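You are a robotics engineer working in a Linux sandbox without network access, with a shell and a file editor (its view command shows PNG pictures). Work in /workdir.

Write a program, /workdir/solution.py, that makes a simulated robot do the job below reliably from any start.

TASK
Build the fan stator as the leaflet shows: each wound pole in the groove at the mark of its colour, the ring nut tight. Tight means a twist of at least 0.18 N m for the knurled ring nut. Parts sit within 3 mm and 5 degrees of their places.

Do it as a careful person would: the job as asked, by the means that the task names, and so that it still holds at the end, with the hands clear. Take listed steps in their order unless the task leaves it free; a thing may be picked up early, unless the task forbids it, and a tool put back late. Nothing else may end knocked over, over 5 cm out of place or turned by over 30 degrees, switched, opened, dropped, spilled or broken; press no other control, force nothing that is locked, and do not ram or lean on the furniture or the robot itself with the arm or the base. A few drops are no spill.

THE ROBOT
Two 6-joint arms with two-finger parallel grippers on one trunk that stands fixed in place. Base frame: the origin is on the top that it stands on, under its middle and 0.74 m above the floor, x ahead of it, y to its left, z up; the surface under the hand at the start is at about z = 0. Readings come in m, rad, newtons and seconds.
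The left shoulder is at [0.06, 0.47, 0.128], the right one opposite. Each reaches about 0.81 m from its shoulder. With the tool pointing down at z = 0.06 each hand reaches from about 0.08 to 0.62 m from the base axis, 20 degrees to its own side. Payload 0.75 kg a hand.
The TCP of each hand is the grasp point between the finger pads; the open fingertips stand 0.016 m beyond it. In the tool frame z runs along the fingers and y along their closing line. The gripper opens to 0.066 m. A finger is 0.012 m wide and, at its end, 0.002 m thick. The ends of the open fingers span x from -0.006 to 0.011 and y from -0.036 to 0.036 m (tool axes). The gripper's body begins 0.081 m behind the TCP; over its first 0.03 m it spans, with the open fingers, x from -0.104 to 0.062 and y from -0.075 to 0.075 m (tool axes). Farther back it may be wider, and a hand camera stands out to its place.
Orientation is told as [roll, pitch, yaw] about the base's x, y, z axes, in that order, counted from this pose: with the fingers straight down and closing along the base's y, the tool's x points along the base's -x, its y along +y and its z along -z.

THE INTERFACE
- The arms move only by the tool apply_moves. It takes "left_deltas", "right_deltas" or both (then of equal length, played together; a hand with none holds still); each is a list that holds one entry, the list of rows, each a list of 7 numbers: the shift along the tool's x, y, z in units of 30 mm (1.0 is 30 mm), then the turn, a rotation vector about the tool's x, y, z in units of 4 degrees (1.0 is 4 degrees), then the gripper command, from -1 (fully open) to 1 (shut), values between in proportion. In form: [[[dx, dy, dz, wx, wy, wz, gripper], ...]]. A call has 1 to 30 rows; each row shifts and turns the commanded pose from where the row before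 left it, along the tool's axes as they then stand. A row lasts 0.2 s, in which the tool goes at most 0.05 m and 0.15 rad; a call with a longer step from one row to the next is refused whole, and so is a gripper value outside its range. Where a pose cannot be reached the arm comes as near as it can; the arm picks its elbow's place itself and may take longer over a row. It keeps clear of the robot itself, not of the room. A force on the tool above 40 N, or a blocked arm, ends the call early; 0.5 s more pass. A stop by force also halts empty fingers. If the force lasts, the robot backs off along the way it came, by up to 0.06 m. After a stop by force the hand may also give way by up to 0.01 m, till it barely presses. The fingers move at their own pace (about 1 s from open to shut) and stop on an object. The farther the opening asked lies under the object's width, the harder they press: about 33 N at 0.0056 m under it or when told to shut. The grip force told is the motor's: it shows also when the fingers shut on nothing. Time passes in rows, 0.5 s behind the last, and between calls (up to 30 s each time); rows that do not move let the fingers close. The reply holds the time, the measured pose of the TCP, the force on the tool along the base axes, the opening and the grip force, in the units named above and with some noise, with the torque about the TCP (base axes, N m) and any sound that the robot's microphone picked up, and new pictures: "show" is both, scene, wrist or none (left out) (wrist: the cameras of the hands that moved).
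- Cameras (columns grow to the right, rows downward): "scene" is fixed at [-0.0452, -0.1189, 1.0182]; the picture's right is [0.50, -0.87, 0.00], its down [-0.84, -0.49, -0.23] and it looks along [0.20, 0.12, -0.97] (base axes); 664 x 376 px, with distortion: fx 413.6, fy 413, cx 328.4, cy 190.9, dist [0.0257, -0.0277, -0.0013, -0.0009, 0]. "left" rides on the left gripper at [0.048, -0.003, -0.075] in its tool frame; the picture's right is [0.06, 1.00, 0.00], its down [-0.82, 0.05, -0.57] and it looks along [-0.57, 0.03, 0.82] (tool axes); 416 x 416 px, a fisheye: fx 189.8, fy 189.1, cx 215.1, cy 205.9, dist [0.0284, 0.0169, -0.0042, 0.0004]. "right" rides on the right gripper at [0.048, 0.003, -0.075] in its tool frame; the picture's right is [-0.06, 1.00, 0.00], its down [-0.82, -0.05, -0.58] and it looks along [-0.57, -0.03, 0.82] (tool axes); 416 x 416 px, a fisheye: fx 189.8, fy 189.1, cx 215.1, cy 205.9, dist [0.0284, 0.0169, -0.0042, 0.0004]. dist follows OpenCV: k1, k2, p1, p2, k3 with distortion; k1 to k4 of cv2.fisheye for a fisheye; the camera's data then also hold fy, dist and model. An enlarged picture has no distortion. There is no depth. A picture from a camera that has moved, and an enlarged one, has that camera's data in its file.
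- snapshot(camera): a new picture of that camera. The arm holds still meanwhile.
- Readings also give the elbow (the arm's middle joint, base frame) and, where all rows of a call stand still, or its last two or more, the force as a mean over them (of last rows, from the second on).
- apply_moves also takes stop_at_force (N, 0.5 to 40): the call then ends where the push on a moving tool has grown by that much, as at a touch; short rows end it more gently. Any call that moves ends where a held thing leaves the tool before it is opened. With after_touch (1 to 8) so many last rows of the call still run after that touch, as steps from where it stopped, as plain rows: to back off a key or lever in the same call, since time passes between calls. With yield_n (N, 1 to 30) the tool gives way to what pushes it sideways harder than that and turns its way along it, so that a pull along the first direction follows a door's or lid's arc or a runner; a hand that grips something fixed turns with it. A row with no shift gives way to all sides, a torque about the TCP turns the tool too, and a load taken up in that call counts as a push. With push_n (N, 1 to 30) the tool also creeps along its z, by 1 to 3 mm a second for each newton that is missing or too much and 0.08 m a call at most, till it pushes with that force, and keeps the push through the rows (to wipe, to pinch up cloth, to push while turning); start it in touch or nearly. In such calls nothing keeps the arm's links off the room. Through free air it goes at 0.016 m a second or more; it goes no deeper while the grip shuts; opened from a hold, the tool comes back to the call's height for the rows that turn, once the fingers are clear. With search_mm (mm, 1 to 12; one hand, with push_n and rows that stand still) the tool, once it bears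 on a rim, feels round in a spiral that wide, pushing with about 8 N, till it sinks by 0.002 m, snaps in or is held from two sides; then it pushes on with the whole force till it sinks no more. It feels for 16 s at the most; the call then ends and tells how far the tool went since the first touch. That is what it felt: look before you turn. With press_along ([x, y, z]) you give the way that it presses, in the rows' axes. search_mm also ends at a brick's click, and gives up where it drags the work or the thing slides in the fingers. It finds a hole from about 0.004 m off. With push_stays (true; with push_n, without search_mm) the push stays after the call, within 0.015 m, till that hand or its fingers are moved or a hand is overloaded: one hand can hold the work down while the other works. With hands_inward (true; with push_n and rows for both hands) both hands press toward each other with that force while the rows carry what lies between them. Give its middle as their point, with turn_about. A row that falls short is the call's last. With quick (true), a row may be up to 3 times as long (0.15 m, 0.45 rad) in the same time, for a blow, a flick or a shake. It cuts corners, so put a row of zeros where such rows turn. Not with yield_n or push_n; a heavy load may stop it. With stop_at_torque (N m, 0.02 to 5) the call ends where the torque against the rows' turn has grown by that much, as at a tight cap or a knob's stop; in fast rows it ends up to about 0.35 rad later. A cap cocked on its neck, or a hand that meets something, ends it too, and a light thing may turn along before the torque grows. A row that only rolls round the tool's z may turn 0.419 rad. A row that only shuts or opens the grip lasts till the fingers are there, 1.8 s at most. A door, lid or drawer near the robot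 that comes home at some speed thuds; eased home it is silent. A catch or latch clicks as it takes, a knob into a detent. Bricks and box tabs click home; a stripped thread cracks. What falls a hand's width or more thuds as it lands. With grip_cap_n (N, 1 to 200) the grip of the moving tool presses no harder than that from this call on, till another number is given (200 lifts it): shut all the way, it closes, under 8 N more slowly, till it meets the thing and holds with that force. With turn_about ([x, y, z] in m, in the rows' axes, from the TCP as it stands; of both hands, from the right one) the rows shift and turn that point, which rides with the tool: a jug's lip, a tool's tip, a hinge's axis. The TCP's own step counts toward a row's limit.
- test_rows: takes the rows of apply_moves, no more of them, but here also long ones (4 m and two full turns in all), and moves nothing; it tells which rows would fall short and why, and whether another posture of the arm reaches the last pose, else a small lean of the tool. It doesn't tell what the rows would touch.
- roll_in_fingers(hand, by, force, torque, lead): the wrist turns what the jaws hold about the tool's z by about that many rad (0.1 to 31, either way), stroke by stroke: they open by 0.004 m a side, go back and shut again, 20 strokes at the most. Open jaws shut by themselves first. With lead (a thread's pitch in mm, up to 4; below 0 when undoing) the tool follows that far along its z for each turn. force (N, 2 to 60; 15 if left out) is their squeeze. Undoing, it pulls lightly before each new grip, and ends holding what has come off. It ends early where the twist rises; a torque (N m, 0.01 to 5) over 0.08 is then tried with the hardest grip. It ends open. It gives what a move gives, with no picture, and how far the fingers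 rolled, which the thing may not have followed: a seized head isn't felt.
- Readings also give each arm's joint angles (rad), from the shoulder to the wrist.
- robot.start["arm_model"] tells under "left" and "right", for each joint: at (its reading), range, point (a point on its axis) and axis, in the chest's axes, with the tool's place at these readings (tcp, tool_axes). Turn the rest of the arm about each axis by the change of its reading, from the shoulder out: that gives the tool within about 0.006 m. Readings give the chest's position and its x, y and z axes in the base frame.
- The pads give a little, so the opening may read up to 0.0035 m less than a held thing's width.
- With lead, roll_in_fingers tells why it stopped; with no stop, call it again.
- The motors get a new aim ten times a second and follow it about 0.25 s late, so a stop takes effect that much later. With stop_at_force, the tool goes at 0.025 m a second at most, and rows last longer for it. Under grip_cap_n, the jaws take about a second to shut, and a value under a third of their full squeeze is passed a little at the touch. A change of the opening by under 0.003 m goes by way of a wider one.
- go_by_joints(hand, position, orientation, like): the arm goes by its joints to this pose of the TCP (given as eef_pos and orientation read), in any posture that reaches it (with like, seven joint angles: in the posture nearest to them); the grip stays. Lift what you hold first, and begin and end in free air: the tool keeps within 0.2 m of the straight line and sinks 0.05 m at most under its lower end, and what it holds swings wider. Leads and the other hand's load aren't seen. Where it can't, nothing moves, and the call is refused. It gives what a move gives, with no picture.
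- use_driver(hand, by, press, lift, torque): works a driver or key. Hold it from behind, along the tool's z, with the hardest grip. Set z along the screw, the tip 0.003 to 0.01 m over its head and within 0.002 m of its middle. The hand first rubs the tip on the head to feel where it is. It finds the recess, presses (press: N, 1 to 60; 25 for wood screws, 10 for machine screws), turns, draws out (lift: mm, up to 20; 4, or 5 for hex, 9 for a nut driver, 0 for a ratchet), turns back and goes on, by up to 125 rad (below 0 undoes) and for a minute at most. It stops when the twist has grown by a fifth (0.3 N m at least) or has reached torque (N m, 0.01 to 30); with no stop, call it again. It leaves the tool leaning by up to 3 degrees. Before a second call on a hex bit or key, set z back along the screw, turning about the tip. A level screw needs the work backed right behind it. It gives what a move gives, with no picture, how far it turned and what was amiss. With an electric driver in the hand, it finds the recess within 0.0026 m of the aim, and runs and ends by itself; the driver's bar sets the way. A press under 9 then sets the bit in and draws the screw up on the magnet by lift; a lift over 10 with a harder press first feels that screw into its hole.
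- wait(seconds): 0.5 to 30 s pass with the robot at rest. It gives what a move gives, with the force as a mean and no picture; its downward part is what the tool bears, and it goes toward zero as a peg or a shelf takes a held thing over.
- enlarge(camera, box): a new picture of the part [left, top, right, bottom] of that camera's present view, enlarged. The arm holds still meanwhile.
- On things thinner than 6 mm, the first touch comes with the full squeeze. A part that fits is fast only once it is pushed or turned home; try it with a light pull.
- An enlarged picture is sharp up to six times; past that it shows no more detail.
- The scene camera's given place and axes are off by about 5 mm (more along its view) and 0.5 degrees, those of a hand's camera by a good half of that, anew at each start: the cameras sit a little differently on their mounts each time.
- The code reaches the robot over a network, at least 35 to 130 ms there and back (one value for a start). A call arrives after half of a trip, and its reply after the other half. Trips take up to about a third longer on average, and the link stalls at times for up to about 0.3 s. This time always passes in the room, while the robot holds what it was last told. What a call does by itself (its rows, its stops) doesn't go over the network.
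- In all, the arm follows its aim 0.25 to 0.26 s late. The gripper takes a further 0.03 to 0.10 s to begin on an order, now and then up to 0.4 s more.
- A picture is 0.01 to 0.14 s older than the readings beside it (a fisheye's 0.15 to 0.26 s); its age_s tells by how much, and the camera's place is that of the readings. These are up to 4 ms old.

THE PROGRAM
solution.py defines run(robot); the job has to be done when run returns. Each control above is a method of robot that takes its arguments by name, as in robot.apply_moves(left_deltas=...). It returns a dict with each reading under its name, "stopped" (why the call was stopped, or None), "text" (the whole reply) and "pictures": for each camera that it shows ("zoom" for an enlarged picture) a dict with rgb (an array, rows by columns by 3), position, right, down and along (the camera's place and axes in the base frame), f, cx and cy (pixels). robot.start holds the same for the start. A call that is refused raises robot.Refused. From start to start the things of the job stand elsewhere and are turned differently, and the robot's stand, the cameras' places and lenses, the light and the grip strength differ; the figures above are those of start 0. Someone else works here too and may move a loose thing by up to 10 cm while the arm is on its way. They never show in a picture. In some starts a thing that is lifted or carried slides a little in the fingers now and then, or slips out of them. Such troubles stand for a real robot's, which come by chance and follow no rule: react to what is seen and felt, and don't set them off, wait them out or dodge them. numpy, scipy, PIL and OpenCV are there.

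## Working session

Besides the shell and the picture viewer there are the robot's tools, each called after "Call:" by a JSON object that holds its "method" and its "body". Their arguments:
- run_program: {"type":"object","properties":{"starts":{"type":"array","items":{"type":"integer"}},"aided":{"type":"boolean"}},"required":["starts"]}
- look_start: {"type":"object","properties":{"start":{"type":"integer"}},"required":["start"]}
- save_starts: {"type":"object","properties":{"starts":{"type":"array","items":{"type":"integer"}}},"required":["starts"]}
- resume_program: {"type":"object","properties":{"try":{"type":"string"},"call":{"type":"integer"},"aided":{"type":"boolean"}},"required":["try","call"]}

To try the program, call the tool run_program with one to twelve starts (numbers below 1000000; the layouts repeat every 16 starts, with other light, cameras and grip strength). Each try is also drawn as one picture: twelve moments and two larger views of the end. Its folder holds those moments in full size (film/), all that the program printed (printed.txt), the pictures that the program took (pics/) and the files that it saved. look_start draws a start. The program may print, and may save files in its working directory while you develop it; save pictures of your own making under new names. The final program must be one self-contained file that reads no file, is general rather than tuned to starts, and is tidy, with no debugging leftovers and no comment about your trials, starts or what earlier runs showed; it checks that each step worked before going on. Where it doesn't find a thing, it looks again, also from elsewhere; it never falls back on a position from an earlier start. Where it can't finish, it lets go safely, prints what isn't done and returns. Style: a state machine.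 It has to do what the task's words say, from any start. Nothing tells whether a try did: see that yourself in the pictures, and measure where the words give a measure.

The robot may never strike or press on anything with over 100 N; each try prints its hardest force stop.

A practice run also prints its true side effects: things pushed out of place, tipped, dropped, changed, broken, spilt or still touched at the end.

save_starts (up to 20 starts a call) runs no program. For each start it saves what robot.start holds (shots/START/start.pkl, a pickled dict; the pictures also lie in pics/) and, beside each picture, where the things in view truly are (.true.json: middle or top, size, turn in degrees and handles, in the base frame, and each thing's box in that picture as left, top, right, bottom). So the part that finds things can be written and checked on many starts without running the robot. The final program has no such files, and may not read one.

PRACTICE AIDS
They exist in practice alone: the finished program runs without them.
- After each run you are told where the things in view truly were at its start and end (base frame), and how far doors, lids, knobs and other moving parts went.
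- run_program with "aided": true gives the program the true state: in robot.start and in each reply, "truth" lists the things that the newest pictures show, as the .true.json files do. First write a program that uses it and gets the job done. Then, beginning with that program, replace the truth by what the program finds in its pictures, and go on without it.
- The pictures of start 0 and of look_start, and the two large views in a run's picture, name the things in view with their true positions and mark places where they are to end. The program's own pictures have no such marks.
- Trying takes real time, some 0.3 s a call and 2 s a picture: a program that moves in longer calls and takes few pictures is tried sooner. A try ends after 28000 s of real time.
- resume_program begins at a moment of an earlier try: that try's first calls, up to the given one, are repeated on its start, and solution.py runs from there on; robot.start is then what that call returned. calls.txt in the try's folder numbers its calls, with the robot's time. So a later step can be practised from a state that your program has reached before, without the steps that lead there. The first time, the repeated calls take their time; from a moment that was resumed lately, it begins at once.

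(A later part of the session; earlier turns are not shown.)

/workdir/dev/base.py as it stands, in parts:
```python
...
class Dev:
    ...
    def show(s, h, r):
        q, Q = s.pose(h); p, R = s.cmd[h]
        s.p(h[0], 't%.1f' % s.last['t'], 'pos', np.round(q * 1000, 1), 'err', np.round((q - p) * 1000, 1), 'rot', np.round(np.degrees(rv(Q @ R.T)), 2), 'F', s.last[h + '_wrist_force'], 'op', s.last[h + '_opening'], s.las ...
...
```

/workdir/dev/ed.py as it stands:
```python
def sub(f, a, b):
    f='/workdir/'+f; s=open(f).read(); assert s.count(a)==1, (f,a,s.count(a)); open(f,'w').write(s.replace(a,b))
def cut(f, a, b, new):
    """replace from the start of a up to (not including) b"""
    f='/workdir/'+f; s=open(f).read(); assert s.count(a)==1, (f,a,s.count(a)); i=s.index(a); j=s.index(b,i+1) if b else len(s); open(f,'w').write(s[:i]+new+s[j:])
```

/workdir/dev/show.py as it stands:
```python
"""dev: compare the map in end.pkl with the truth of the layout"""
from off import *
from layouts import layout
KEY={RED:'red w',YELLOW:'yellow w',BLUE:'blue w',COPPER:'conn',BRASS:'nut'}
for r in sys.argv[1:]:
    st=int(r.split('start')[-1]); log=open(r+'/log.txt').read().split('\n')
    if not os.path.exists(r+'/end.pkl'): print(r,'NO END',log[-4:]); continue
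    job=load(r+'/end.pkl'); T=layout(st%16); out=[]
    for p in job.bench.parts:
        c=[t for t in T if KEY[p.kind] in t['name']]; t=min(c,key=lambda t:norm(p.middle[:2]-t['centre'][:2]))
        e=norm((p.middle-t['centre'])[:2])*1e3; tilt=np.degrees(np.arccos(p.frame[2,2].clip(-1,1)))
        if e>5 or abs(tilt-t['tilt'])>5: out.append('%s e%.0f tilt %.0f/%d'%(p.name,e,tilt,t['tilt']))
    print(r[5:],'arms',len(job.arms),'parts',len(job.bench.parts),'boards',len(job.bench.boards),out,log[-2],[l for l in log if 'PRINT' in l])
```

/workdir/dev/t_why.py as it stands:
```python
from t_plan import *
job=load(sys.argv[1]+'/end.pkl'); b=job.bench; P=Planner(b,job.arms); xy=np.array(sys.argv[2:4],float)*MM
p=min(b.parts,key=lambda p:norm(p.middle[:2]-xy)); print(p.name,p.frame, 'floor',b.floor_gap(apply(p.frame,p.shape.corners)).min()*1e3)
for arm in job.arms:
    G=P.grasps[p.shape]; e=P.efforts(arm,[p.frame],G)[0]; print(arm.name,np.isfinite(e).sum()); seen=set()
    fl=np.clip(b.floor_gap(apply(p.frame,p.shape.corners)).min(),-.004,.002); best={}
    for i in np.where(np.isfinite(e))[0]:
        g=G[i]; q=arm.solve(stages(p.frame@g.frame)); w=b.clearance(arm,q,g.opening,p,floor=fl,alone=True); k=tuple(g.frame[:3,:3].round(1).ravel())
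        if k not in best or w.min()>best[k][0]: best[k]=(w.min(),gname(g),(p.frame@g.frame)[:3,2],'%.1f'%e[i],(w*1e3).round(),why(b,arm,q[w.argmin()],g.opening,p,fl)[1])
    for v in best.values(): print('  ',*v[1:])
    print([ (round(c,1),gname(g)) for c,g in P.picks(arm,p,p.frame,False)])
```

```bash
cd /workdir
awk '/STATE choose/{f=1} f' runs/026_start6/log.txt | sed 's/stopped in row/ROW/' | cut -c1-190 | head -90
```

```text
[74 t110] STATE choose real 91
[74 t110]   PLAN ('0.0', 'left', 'red pole', [354 205 29], 'up', [0.0 0.0 1.0], 'z', [0.0 0.0 -1.0], 'y', [0 1 0], [47 0 32], 'op 26', 'seat') cpu 0.4
[74 t110] STATE approach real 92
[77 t122]   examine left red pole OK 1.15 [352 204 30] ('up', [0.01 0.00 1.00], 'low', [7.4]) true-err [4 -1 -1] tilt 0 cpu 0.5
[78 t122]   examine no view yellow pole [298 109 31]
[78 t122]   track yellow pole False 0.56 [298.0 109.5 30.6] up [-0.02 0.03 1.00] true-err [6 0 -0] tilt 0 
[78 t122]   examine no view red pole [165 85 24]
[78 t122]   track red pole False 0.56 [165.4 85.3 24.0] up [-0.02 0.02 1.00] true-err [4 0 1] tilt 0 
[78 t122] STATE grasp real 97
[80 t124]   track red pole True 0.57 [352.4 205.8 30.7] up [0.01 0.00 1.00] true-err [4 1 -0] tilt 0 
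[83 t128]   close_in err [-1.5 1.1 1.1] [-0.1 0.2 -0.1]
[84 t129]   play left {'grip_cap_n': 200} [] tool [360.4 210.9 39.8] op 0.0111 T 0.0
[86 t132]   track red pole True 0.68 [350.4 206.4 90.4] up [0.01 0.01 1.00] true-err [4 0 0] tilt 0 ('hold', [49.1 -0.1 30.8], [-0.00 0.00 -1.00])
[86 t132] STATE carry real 103
[86 t132]   route left 2 cpu 0.1
[88 t135]   track red pole True 0.56 [294.9 28.0 100.9] up [-0.00 -0.00 1.00] true-err [5 1 -0] tilt 1 ('hold', [49.0 -0.2 30.9], [0.00 0.00 -1.00])
[89 t135]   track hub True 0.77 [274.8 -9.2 0.5]
[89 t135] STATE align real 106
[92 t139]   track red pole True 0.37 [295.4 25.3 73.4] up [-0.00 -0.00 1.00] true-err [5 1 0] tilt 0 ('hold', [49.0 -0.3 30.7], [0.00 0.01 -1.00])
[92 t139]   track hub True 0.80 [275.0 -9.2 0.3]
[92 t139]   MISFIT 0.6 32.7 0.3 [0.4 -0.6] [-0.2 0.2 0.1]
[92 t139] STATE lower real 109
[94 t142]   play left {'push_n': 3.5} [] tool [299.5 33.0 55.4] op 0.0111 T 0.01
[96 t143]   track red pole True 0.39 [294.6 24.8 47.3] up [0.01 0.01 1.00] true-err [6 1 -1] tilt 1 ('hold', [48.9 -0.2 31.1], [-0.00 0.01 -1.00])
[96 t143]   track hub True 0.73 [275.1 -9.4 0.6]
[96 t143]   MISFIT 0.7 6.1 0.6 [-0.1 0.4] [0.4 -0.4 0.1]
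[98 t146]   play left {'push_n': 6} [] tool [300.3 32.7 49.2] op 0.0111 T -0.1
[100 t147]   track red pole True 0.35 [295.3 24.8 40.9] up [0.00 0.01 1.00] true-err [5 1 -0] tilt 1 ('hold', [48.9 -0.1 30.9], [-0.00 -0.01 -1.00])
[100 t147]   track hub True 0.72 [275.2 -9.0 0.4]
[100 t147]   MISFIT 0.7 -0.1 0.8 [-0.2 -0.2] [0.4 0.1 -0.8]
[100 t147] STATE release real 116
[104 t152]   track red pole True 0.42 [294.8 24.5 41.3] up [0.02 0.00 1.00] true-err [5 0 0] tilt 0 
[105 t152]   track hub True 0.76 [274.7 -9.3 -0.4]
[105 t152]   MISFIT 0.5 0.9 1.1 [-0.0 -0.3] [0.1 -0.8 -0.8]
[105 t152] STATE choose real 120
[105 t152]   PLAN ('0.0', 'left', 'red pole', [165 85 24], 'up', [-0.0 0.0 1.0], 'z', [0.0 0.0 -1.0], 'y', [0 1 0], [47 0 32], 'op 26', 'seat') cpu 0.2
[105 t152] STATE approach real 120
[107 t157]   examine left red pole OK 1.00 [166 86 22] ('up', [0.01 0.00 1.00], 'low', [-0.8]) true-err [5 1 -1] tilt 0 cpu 0.5
[109 t157]   examine left yellow pole OK 1.08 [297 111 30] ('up', [-0.00 0.01 1.00], 'low', [7.7]) true-err [5 2 -1] tilt 0 cpu 0.7
[109 t157]   examine no view yellow pole [-78 34 26]
[109 t157] STATE grasp real 125
[111 t160]   track red pole True 0.54 [166.2 86.1 21.3] up [0.00 0.00 1.00] true-err [5 1 -2] tilt 0 
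[112 t163]   close_in err [0.3 -0.2 -0.3] [0.2 0.3 0.3]
[113 t164]   play left {'grip_cap_n': 200} [] tool [166.6 78.5 31.4] op 0.0111 T -0.01
[115 t166]   track red pole True 0.70 [166.1 85.8 81.3] up [-0.00 -0.00 1.00] true-err [4 1 -1] tilt 0 ('hold', [47.2 -0.2 31.7], [-0.00 -0.00 -1.00])
[115 t166] STATE carry real 130
[115 t166]   route left 2 cpu 0.1
[117 t170]   track red pole True 0.49 [232.5 -13.4 102.2] up [-0.01 0.00 1.00] true-err [4 2 0] tilt 0 ('hold', [47.0 -0.2 31.9], [0.00 -0.00 -1.00])
[118 t170]   track hub True 0.69 [275.3 -8.4 0.4]
[118 t170] STATE align real 133
[123 t179]   track red pole True 0.46 [235.3 -8.7 75.5] up [-0.01 0.00 1.00] true-err [5 1 1] tilt 0 ('hold', [47.0 -0.2 31.2], [0.01 -0.01 -1.00])
[123 t179]   track hub True 0.75 [275.0 -8.6 0.0]
[123 t179]   MISFIT 0.7 35.2 0.5 [-0.3 0.0] [0.2 0.5 0.1]
[123 t179] STATE lower real 139
[125 t182]   play left {'push_n': 3.5} [] tool [225.1 -8.9 67.3] op 0.0111 T -0.04
[127 t183]   track red pole True 0.46 [232.4 -9.1 59.2] up [-0.01 -0.02 1.00] true-err [5 1 0] tilt 1 ('hold', [46.9 -0.3 31.5], [0.03 0.01 -1.00])
[127 t183]   track hub True 0.69 [275.2 -8.7 0.3]
[127 t183]   MISFIT 2.5 18.6 1.2 [2.9 -0.0] [-0.9 0.6 0.4]
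[128 t190]   play left {'push_n': 4, 'search_mm': 3} ['the left tool went since the first touch: [0.0015, 0.0005, -0.0181]', 'ROW 3 (left hand): it sank and bears again, or is held from two 
[130 t190]   track red pole True 0.28 [235.6 -9.4 42.4] up [0.00 -0.01 1.00] true-err [5 2 1] tilt 1 ('hold', [47.4 -0.3 29.7], [0.00 0.02 -1.00])
[130 t190]   track hub True 0.64 [275.1 -8.8 0.3]
[130 t190]   MISFIT 0.5 1.6 1.2 [-0.0 0.1] [-0.4 -0.4 1.1]
[130 t190] STATE release real 147
[134 t195]   track red pole True 0.40 [235.4 -9.3 40.6] up [0.01 0.00 1.00] true-err [4 2 -0] tilt 0 
[135 t195]   track hub True 0.76 [274.7 -8.4 -0.7]
[135 t195]   MISFIT 0.8 0.7 1.3 [-0.1 0.7] [0.3 -0.6 1.2]
[135 t195] STATE choose real 151
[135 t195]   PLAN ('0.0', 'right', 'red pole', [214 -135 21], 'up', [-0.1 0.0 1.0], 'z', [0.0 0.0 -1.0], 'y', [0 1 0], [47 0 32], 'op 26', 'seat') cpu 0.1
[135 t195] STATE approach real 151
[138 t205]   examine right red pole OK 1.04 [217 -134 29] ('up', [0.00 0.00 1.00], 'low', [6.3]) true-err [2 4 -2] tilt 0 cpu 0.7
[139 t205]   examine no view connection ring [324 -145 11]
[139 t205]   track connection ring False 0.49 [324.3 -145.0 11.5] up [0.02 -0.00 1.00] true-err [7 4 -2] tilt 0 
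[139 t205] STATE grasp real 157
[141 t208]   track red pole True 0.46 [218.5 -135.4 28.1] up [0.01 -0.00 1.00] true-err [3 3 -3] tilt 0 
[142 t210]   close_in err [-0.1 -0.2 -0.4] [0.0 -0.1 -0.1]
[143 t211]   play right {'grip_cap_n': 200} [] tool [211.1 -133.7 38.9] op 0.0111 T -0.06
[145 t213]   track red pole True 0.45 [219.9 -134.4 91.7] up [-0.00 0.01 1.00] true-err [4 3 -0] tilt 1 ('hold', [48.2 -0.0 31.1], [0.01 -0.02 -1.00])
[145 t213] STATE carry real 162
[148 t221]   track red pole True 0.38 [295.3 -44.0 97.8] up [0.02 -0.02 1.00] true-err [4 0 -0] tilt 2 ('hold', [47.9 0.0 32.5], [-0.01 -0.00 -1.00])
[149 t221]   track hub True 0.69 [274.5 -10.2 -0.2]
[149 t221] STATE align real 168
[153 t228]   track red pole True 0.32 [294.3 -44.5 72.7] up [0.00 -0.01 1.00] true-err [4 1 -0] tilt 0 ('hold', [47.9 0.1 32.3], [-0.01 0.00 -1.00])
[153 t228]   track hub True 0.69 [274.6 -10.1 -0.4]
[153 t228]   MISFIT 0.4 32.5 0.2 [0.2 -0.3] [-0.2 0.1 -0.1]
[153 t228] STATE lower real 172
[155 t231]   play right {'push_n': 3.5} [] tool [298.7 -51.3 57.0] op 0.0111 T -0.01
[157 t232]   track red pole True 0.31 [294.6 -43.9 49.2] up [0.01 -0.01 1.00] true-err [5 0 -1] tilt 1 ('hold', [47.9 0.0 32.6], [-0.01 -0.00 -1.00])
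[157 t232]   track hub True 0.62 [274.5 -9.7 1.1]
[157 t232]   MISFIT 0.2 7.4 0.5 [0.3 0.2] [-0.2 -0.3 0.3]
[159 t235]   play right {'push_n': 6} [] tool [298.9 -50.8 53.6] op 0.0111 T 0.16
```

```bash
cd /workdir; wc -l src/*.py dev/*.py; cat src/m_job.py
```

```text
    80 src/a_geometry.py
   164 src/b_shapes.py
   212 src/c_camera.py
   163 src/d_finders.py
   240 src/e_arm.py
    32 src/f_calibration.py
   216 src/g_bench.py
   178 src/h_lookout.py
   213 src/i_planner.py
   491 src/m_job.py
    16 dev/an1.py
   115 dev/base.py
    36 dev/cal1.py
    30 dev/cal2.py
    12 dev/col1.py
    12 dev/col2.py
    12 dev/data1.py
    20 dev/drawlay.py
    92 dev/drive.py
     5 dev/ed.py
    81 dev/fit.py
    38 dev/fithub.py
    19 dev/fithub2.py
    47 dev/fitpole.py
    19 dev/harness.py
    17 dev/k1.py
    29 dev/k2.py
    11 dev/k3.py
    11 dev/layouts.py
    15 dev/lib.py
    28 dev/m1.py
    12 dev/mont.py
    13 dev/off.py
    17 dev/plot.py
    13 dev/show.py
     6 dev/t1.py
    10 dev/t_mast.py
    21 dev/t_plan.py
    12 dev/t_pole.py
    11 dev/t_round.py
    11 dev/t_why.py
    16 dev/walls.py
    50 dev/x1.py
    16 dev/x10.py
    30 dev/x2.py
    21 dev/x3.py
    18 dev/x4.py
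    29 dev/x5.py
    16 dev/x6.py
    31 dev/x7.py
    46 dev/x8.py
    20 dev/x9.py
  3073 total
# ---------------------------------------------------------------- the job

# Places that the survey looks at, from the middle of the bench and mirrored for the right side.
SURVEY_PLACES = [(0.10, 0.25), (-0.13, 0.20), (0.0, 0.40), (-0.1, 0.0), (0.22, 0.35), (-0.25, 0.3), (0.05, 0.1)]
# The last joint's angle at the start of a stroke on the nut, and the stroke's length (rad).
STROKE_START, STROKE = -2.7, 5.4
# The twist (N m) that the nut is to get beyond the wrist's own friction; 0.18 counts as tight.
TIGHT = 0.28
MOST_TRIES = 16


class Job:
    """A state machine: each state is a method that returns the next state, or None at the end."""

    def __init__(self, robot):
        self.robot, self.scene = robot, Eye(robot, "scene")
        self.arms = [Arm(robot, side) for side in ("left", "right")]
        self.bench = Bench(self.arms, shift(0.25 * X))
        self.lookout, self.planner = Lookout(self.bench), None
        self.chance = np.random.default_rng(0)
        self.busy = list(self.arms)
        self.move, self.resume = None, self.find_hub
        self.tries = self.fittings = self.strokes = self.searches = 0
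        self.tight = False

    def step(self, state):
        try:
            return state()
        except (Halted, self.robot.Refused) as trouble:
            print("An arm was held up:", trouble)
            self.tries += 1
            return self.recover if self.tries < MOST_TRIES else self.give_up("the arms are held up again and again")

    # ------------------------------------------------------------ moves

    def reach(self, arm, frames, costs=0.0):
        """Takes the arm to the nearest of these tool frames that it can get to; returns whether there was one."""
        joints = arm.solve(np.array(frames))
        costs = np.where(arm.allows(joints), costs + np.abs(joints - arm.joints) @ (1, 1, 1, 0.4, 0.4, 0.25), np.inf)
        order = np.argsort(costs)[:min(80, np.isfinite(costs).sum())]
        if len(order):
            order = order[self.bench.clearance(arm, joints[order], WIDEST, arm.load, floor=0.05) > 0.01]
        return any(self.travel(arm, joints[index]) for index in order[:3])

    def travel(self, arm, joints):
        way = arm.allows(joints, -0.06) and self.bench.route(arm, joints)
        if way:
            arm.follow(way)
        return bool(way)

    def park(self, arm):
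        places = [tool_down(yaw * DEG, (0.34, arm.outward * y, 0.19)) for y in (0.42, 0.36) for yaw in range(-180, 180, 45)]
        parked = self.reach(arm, places, np.repeat([0, 1], 8))
        if parked and arm in self.busy:
            self.busy.remove(arm)
        return parked

    def take_turn(self, arm):
        """Clears the middle of the bench for this arm."""
        for other in self.busy[:]:
            if other is not arm and other in self.arms:
                self.park(other)
        if arm not in self.busy:
            self.busy.append(arm)

    def overlook(self, arm, point, distance, whim=0.0):
        """Aims the hand's camera at the point from above; the whim makes it pick another side each time."""
        leans = np.array([(0, 20), (0, 5), (0, 35), (0, -10), (20, 20), (-20, 20)])
        frames = arm.sightlines(point, distance, leans)
        self.take_turn(arm)
        arm.opening_asked = WIDEST
        slant = np.tile(norm(leans - leans[0]) / 30, len(frames) // len(leans))
        return self.reach(arm, frames, slant + whim * self.chance.random(len(frames)))

    def nearest_arm(self, point):
        return min(self.arms, key=lambda arm: norm(arm.shoulder - point))

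    def withdraw(self, arm, opening):
        """Opens the fingers, draws them back from the part and raises the hand."""
        arm.let_go(opening)
        for frame in stages(arm.tool)[1:3]:
            arm.glide(frame, 0.008, free=False)

    def sight_load(self, arm):
        """Measures how the part sits in the hand; returns whether it is still there."""
        return self.move.grasp.width - arm.opening < 6 * MM and (self.lookout.track(arm, arm.load) or self.lookout.refind(arm))

    # ------------------------------------------------------------ getting to know the place

    def find_hub(self):
        right = self.arms[1]
        for arm in self.arms:
            arm.synchronise()
        found = self.lookout.search_hub(self.scene)
        for attempt in range(4):
            if not found:
                self.bench.middle[1] = -0.1
                self.overlook(right, self.bench.hub[:3, 3] - 0.05 * Y * attempt, 0.33, attempt)
                found = self.lookout.search_hub(right) or self.lookout.search_hub(self.scene)
        if not found:
            return self.give_up("the hub stand was not found")
        self.bench.centre_on_hub()
        self.resume = self.clear_arms
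        return self.clear_arms

    def clear_arms(self):
        for arm in self.arms[::-1] + self.arms[1:]:
            if arm in self.busy:
                self.park(arm)
        for arm in self.busy:
            print(f"The {arm.name} arm has no room to unfold and stays where it is.")
        self.arms = [arm for arm in self.arms if arm not in self.busy]
        self.resume = self.calibrate
        return self.calibrate if self.arms else self.give_up("no arm can move")

    def calibrate(self):
        calibration = Calibration(self.bench.arms, self.bench.hub)
        for arm in self.arms:
            self.take_turn(arm)
            leans = np.array(list(itertools.product((-20, 0, 20), (-5, 15, 35))))
            visited, count, tips_found = [], 0, False
            while count < 6 and len(visited) < 12:
                frames = arm.sightlines(apply(self.bench.hub, DISC_TOP * Z), 0.24 if count else 0.27, leans)
                apart = [norm((arm.solve(frames) - joints) * (2, 2, 2, 1, 1, 0.5)) for joints in visited]
                if not self.reach(arm, frames, -6 * np.min(apart, 0) if visited else 0):
                    break
                visited.append(arm.joints)
                seen = self.lookout.sight_hub(arm)
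                if seen is not None:
                    calibration.add(arm, seen)
                    self.bench.hub = calibration.hub
                    count += 1
                if count >= 4:
                    self.bench.paint(arm.snapshot())
                    tips_found = arm.find_fingertips() if count == 6 or not tips_found else True
            if count < 3:
                return self.give_up(f"the {arm.name} camera could not be calibrated")
        self.bench.centre_on_hub()
        self.bench.outline_leaflet()
        self.planner, self.resume = Planner(self.bench, self.arms), self.survey
        return self.survey

    def survey(self):
        for number, (x, y) in enumerate(SURVEY_PLACES):
            for side in (-1, 1) if number % 2 == 0 else (1, -1):
                point = self.bench.middle + (x, side * y, 0)
                arm = self.nearest_arm(point)
                wanted = self.lookout.missing() or (number < 2 and not self.searches)
                if wanted and self.overlook(arm, point, 0.3, self.searches):
                    self.lookout.look(arm)
        self.bench.outline_leaflet()
        self.bench.outline_flats()
        self.searches += 1
        self.resume = self.choose
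        return self.choose

    # ------------------------------------------------------------ fetching a part

    def choose(self):
        parts = self.bench.parts
        seated = collections.Counter(part.kind for part in parts if part.seat is not None)
        kind = next((kind for kind in LEAFLET_STEPS if seated[kind] < LEAFLET_STEPS.count(kind)), None)
        if kind is None:
            return self.inspect if self.tight else self.visit_nut
        self.tries += 1
        loose = [part for part in parts if part.kind == kind and part.seat is None]
        if self.tries > MOST_TRIES:
            return self.give_up(f"a {NAMES[kind]} could not be " + ("brought to the hub" if loose else "found"))
        if not loose:
            self.tries += 3
            return self.survey
        self.move, self.fittings = self.planner.next_move(loose), 0
        if self.move:
            return self.approach
        self.tries += 3
        for part in loose:
            arm = self.nearest_arm(part.middle)
            if self.overlook(arm, part.middle, 0.2, 1.5):
                self.lookout.check_on(arm, part)
        return self.choose

    def approach(self):
        _, arm, part, grasp, _, _ = self.move
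        self.take_turn(arm)
        arm.opening_asked = grasp.opening
        planned = part.frame @ grasp.frame
        if not self.travel(arm, arm.solve(stages(planned)[2])):
            self.planner.failed.append((arm, planned))
            return self.choose
        self.lookout.check_on(arm, part)
        if part not in self.bench.parts:
            return self.choose
        if part.shape is not POLE:
            part.frame = spun_like(part.frame, planned @ inverse(grasp.frame))
        moved = difference(part.frame @ grasp.frame, planned)
        unchanged = norm(moved[:3]) < 18 * MM and norm(moved[3:]) < 12 * DEG
        return self.grasp if unchanged and self.planner.allows(arm, part, part.frame, grasp) else self.choose

    def grasp(self):
        _, arm, part, grasp, _, _ = self.move
        arm.glide(stages(part.frame @ grasp.frame)[1])
        planned = part.frame @ grasp.frame
        if not self.lookout.track(arm, part) or norm(difference(part.frame @ grasp.frame, planned)[:3]) > 9 * MM:
            arm.glide(shift(HOVER * Z) @ arm.tool)
            return self.choose
        arm.close_in(part.frame @ grasp.frame)
        arm.grip(0, grip_cap_n=200)
        if not -4.5 * MM < arm.opening - grasp.width < 3 * MM:
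            self.planner.failed.append((arm, planned))
            self.withdraw(arm, grasp.opening)
            return self.choose
        arm.take(part, centred(inverse(arm.tool) @ part.frame, grasp))
        arm.glide(shift(LIFT * Z) @ arm.tool, 0.008)
        if not self.sight_load(arm):
            self.planner.failed.append((arm, planned))
            return self.lose
        return self.carry if self.move.stand is None else self.set_down

    def lose(self):
        """The part is no longer seen in the fingers."""
        arm, part = self.move.arm, self.move.part
        print(f"The {part.name} has left the fingers.")
        if arm.opening > 5 * MM and self.move.stand is None:
            return self.put_aside
        self.bench.parts.remove(part)
        arm.load = part.hold = None
        arm.glide(shift(max(0.11 - arm.tool[2, 3], 0) * Z) @ arm.tool)
        arm.grip(WIDEST)
        self.lookout.look(arm)
        for point in (part.middle, self.bench.middle):
            if self.lookout.missing() and self.overlook(arm, point * (1, 1, 0), 0.26):
                self.lookout.look(arm)
        return self.choose

    def put_aside(self):
        """Finds a stand for a part in the hand that can't go where it was meant to."""
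        arm, part = self.move.arm, self.move.part
        self.tries += 1
        grasp = self.move.grasp._replace(frame=inverse(part.hold))
        stand = self.planner.any_stand(arm, part, grasp)
        if stand is None or self.tries > MOST_TRIES:
            return self.give_up(f"the {part.name} could not be put down")
        self.move = self.move._replace(stand=stand, seat=None)
        return self.set_down

    def set_down(self):
        _, arm, part, grasp, stand, _ = self.move
        if not self.travel(arm, arm.solve(shift(LIFT * Z) @ stand @ inverse(part.hold))):
            self.planner.failed.append((arm, stand @ inverse(part.hold)))
            return self.put_aside
        if not self.sight_load(arm) and arm.opening < 5 * MM:
            return self.lose
        self.lookout.look(arm, 0.25)
        if self.bench.gap(apply(stand, part.shape.corners), part).min() < 4 * MM:
            return self.put_aside
        arm.glide(shift(8 * MM * Z) @ stand @ inverse(part.hold))
        arm.press(3)
        self.withdraw(arm, min(grasp.opening, grasp.width + 12 * MM))
        self.lookout.check_on(arm, part)
        return self.choose

    # ------------------------------------------------------------ fitting a part to the hub

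    def aim(self, height):
        """The tool's frame that puts the held part this far above its seat."""
        part = self.move.part
        play = 0.5 * MM * X * (part.shape is POLE)
        return self.bench.hub @ self.move.seat @ shift(play + height * Z) @ inverse(part.hold)

    def misfit(self, part, seat):
        """How far a part's inner end lies beside its seat, how far above it, and by what angle it is off."""
        frame = inverse(self.bench.hub @ seat) @ part.frame
        if part.shape is not POLE:
            return norm(frame[:2, 3]), frame[2, 3], np.arccos(min(frame[2, 2], 1))
        off = apply(frame, DOVETAIL) - DOVETAIL
        return norm(off[:2] - (0.4 * MM, 0)), off[2], norm(turn_vector(frame[:3, :3]))

    def measure(self):
        """Measures held part and hub from one place; returns whether the part is still in the hand."""
        arm, part = self.move.arm, self.move.part
        if self.move.grasp.width - arm.opening > 6 * MM:
            return False
        view = arm.close_up(apply(part.frame, DOVETAIL + 15 * MM * Z), 36 * MM) if part.shape is POLE else None
        held = self.lookout.track(arm, part, view) or self.lookout.refind(arm)
        if not self.lookout.track_hub(arm, view) and not self.lookout.spot_hub(arm):
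            raise Halted("the hub is not to be seen")
        return held

    def carry(self):
        arm, part = self.move.arm, self.move.part
        height = LET_GO[part.shape] + LIFT
        if part.shape is NUT:
            ahead = arm.solve(self.aim(height))[5] * arm.signs[5] - STROKE_START
            self.move = self.move._replace(seat=self.move.seat @ pose(turn(Z * np.nan_to_num(ahead))))
        if not self.travel(arm, arm.solve(self.aim(height))):
            return self.put_aside
        if not self.sight_load(arm):
            return self.lose
        if not self.lookout.track_hub(arm) and not self.lookout.spot_hub(arm):
            raise Halted("the hub is not to be seen")
        return self.align

    def align(self):
        """Brings the part over its seat, till the pictures show it there."""
        arm, part = self.move.arm, self.move.part
        self.fittings += 1
        height = FIRST_TOUCH[part.shape] + 12 * MM
        if self.fittings > 6 or not arm.allows(arm.solve(np.array([self.aim(height), self.aim(0)])), -0.06).all():
            arm.glide(shift(30 * MM * Z) @ arm.tool)
            return self.put_aside
        arm.glide(self.aim(height), 0.008)
        for _ in range(4):
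            arm.land(self.aim(height), 0.8 * MM)
            if not self.measure():
                return self.lose
            beside, _, angle = self.misfit(part, self.move.seat)
            if beside < 1.2 * MM and angle < 2 * DEG:
                break
        return self.lower

    def lower(self):
        """Lets the part down till it bears, feels for the opening if need be, and measures how deep it went."""
        arm, part = self.move.arm, self.move.part
        touch, deep = FIRST_TOUCH[part.shape], LET_GO[part.shape] + 1.8 * MM
        arm.glide(self.aim(touch + 2.5 * MM), 0.004)
        arm.press(3.5)
        for _ in range(3):
            if not self.measure():
                return self.lose
            beside, height, angle = self.misfit(part, self.move.seat)
            if height < deep and beside < 1.6 * MM and angle < (3 if part.shape is NUT else 7) * DEG:
                return self.start_nut if part.shape is NUT else self.release
            if part.shape is NUT or beside > 3.5 * MM or angle > 7 * DEG:
                break
            if height > touch - 3 * MM:
                arm.press(4, rows=3, search_mm=3)
            else:
                arm.glide(self.aim(height), 0.003, free=False)
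                arm.press(6)
        arm.glide(shift((touch + 12 * MM - height) * Z) @ arm.tool, 0.005, free=False)
        return self.align

    def release(self):
        _, arm, part, grasp, _, seat = self.move
        self.withdraw(arm, min(grasp.width + 10 * MM, WIDEST))
        part.frame = self.bench.hub @ seat
        if not self.is_seated(arm, part, seat):
            self.lookout.check_on(arm, part)
            return self.choose
        part.seat, self.tries = seat, 0
        return self.choose

    def is_seated(self, arm, part, seat):
        if not self.lookout.track(arm, part) or not self.lookout.track_hub(arm):
            return False
        beside, height, angle = self.misfit(part, seat)
        return beside < 2 * MM and abs(height) < 2.2 * MM and angle < 4.5 * DEG

    # ------------------------------------------------------------ screwing the nut down

    @property
    def nut(self):
        return next(part for part in self.bench.parts if part.kind == BRASS)

    def start_nut(self):
        """Turns the nut onto the thread before it is let go for the first time."""
        arm, nut = self.move.arm, self.move.part
        arm.grip(0, grip_cap_n=12)
        arm.roll(STROKE_START + STROKE - arm.joints[5] * arm.signs[5], 0.3, push_n=3)
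        arm.synchronise()
        arm.let_go(40 * MM)
        nut.seat, self.strokes = inverse(self.bench.hub) @ nut.frame, 0
        return self.screw

    def visit_nut(self):
        """Comes back to a nut that is on the shaft but not yet tight."""
        arm = self.move.arm
        self.take_turn(arm)
        arm.opening_asked = 40 * MM
        if not self.travel(arm, arm.solve(shift(HOVER * Z) @ self.over_nut())):
            raise Halted("there is no way to the nut")
        self.lookout.track_hub(arm)
        self.lookout.track(arm, self.nut)
        arm.glide(self.over_nut(), 0.008, free=False)
        return self.screw

    def over_nut(self):
        """The tool's frame at the start of a stroke: the last joint's axis is the nut's, the fingertips clear the ring."""
        arm, foot = self.move.arm, self.nut.frame[:3, 3]
        height = max(foot[2] + 2.5 * MM, apply(self.bench.hub, NUT_SEAT * Z)[2] + 3.5 * MM) - foot[2]
        upright = pose(self.bench.hub[:3, :3], foot) @ tool_down(0, height * Z)
        offset = shift(arm.tips * (1, 1, 0))
        ahead = arm.solve(upright @ offset)[5] * arm.signs[5] - STROKE_START
        return upright @ pose(turn(-Z * ahead)) @ offset

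    def screw(self):
        """One stroke: back with open fingers, a look at the nut, and forward under a light grip."""
        arm, nut = self.move.arm, self.nut
        self.strokes += 1
        arm.let_go(40 * MM)
        arm.roll(STROKE_START - arm.joints[5] * arm.signs[5], 0.41)
        seen = self.lookout.track_hub(arm) and self.lookout.track(arm, nut)
        beside, height, angle = self.misfit(nut, shift(NUT_SEAT * Z))
        idle = self.strokes > 3 + (FIRST_TOUCH[NUT] - height) / (0.8 * MM)
        if not seen or beside > 2.5 * MM or angle > 8 * DEG or (idle and height > 11 * MM):
            print("The ring nut has not caught the thread.")
            nut.seat = None
            self.withdraw(arm, 40 * MM)
            self.lookout.check_on(arm, nut)
            return self.choose
        if idle:
            return self.give_up("the ring nut does not go down")
        nut.seat = inverse(self.bench.hub) @ nut.frame
        arm.close_in(self.over_nut())
        arm.grip(0, grip_cap_n=10)
        stopped = arm.roll(STROKE - 1.0 * (height < 2.2 * MM), 0.3, stop_at_torque=0.12)
        return self.tighten if stopped and height < 3 * MM else self.screw

    def tighten(self):
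        """Grips hard and turns in small steps till the wrist feels the twist."""
        arm = self.move.arm
        arm.grip(0, grip_cap_n=200)
        twist = 0.0
        for _ in range(30):
            if arm.joints[5] * arm.signs[5] > STROKE_START + STROKE + 0.2 or arm.opening < 24 * MM:
                break
            arm.roll(0.02 if twist > 0.1 else 0.05, 0.05)
            twist = arm.torque[2] - 0.06
            if twist > TIGHT:
                self.tight = True
                arm.synchronise()
                self.withdraw(arm, 42 * MM)
                self.nut.seat = shift(NUT_SEAT * Z)
                return self.inspect
        arm.synchronise()
        return self.screw

    # ------------------------------------------------------------ ends

    def inspect(self):
        """Looks the finished stator over and clears the hands away."""
        arm = self.move.arm
        faults = self.bench.parts[:]
        for whim in range(3):
            if faults and self.overlook(arm, apply(self.bench.hub, HUB_TOP * Z), 0.17, whim) and self.lookout.track_hub(arm):
                faults = [part for part in faults if not self.sits(arm, part)]
        self.park(arm)
        for part in faults:
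            print(f"Not done: a {part.name} does not show on its seat.")
        if not faults:
            print("The stator is built and the ring nut is tight.")
        return None

    def sits(self, arm, part):
        seen = self.lookout.track(arm, part)
        beside, height, angle = self.misfit(part, part.seat)
        part.frame = self.bench.hub @ part.seat
        return seen and np.hypot(beside, height) < 3 * MM and angle < 5 * DEG

    def recover(self):
        """Gets the hands back into free air after a stop."""
        for arm in self.busy:
            if arm in self.arms and arm.tool[2, 3] < 0.1:
                arm.synchronise()
                if not arm.load and arm.opening_asked < arm.opening:
                    arm.let_go(arm.opening + 10 * MM)
                arm.rise(0.1 - arm.tool[2, 3])
        return self.put_aside if any(arm.load for arm in self.arms) else self.resume

    def give_up(self, reason):
        """Lets go of what is held, clears the hands away and tells what is left to do."""
        for arm in self.arms:
            with contextlib.suppress(Halted, self.robot.Refused):
                if arm.load:
                    arm.press(3)
                    arm.press(3)
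                if arm.tool[2, 3] < 0.1 or arm.load:
                    arm.let_go(min(arm.opening + 12 * MM, WIDEST))
                    arm.rise(0.06)
                self.park(arm)
        left = collections.Counter(NAMES[kind] for kind in LEAFLET_STEPS)
        left.subtract(part.name for part in self.bench.parts if part.seat is not None)
        print(f"Not done, because {reason}. Still to fit:", ", ".join(left.elements()) or "nothing", "- the nut is not tight.")
        return None


def run(robot):
    job = Job(robot)
    state = job.find_hub
    while state:
        state = job.step(state)
```

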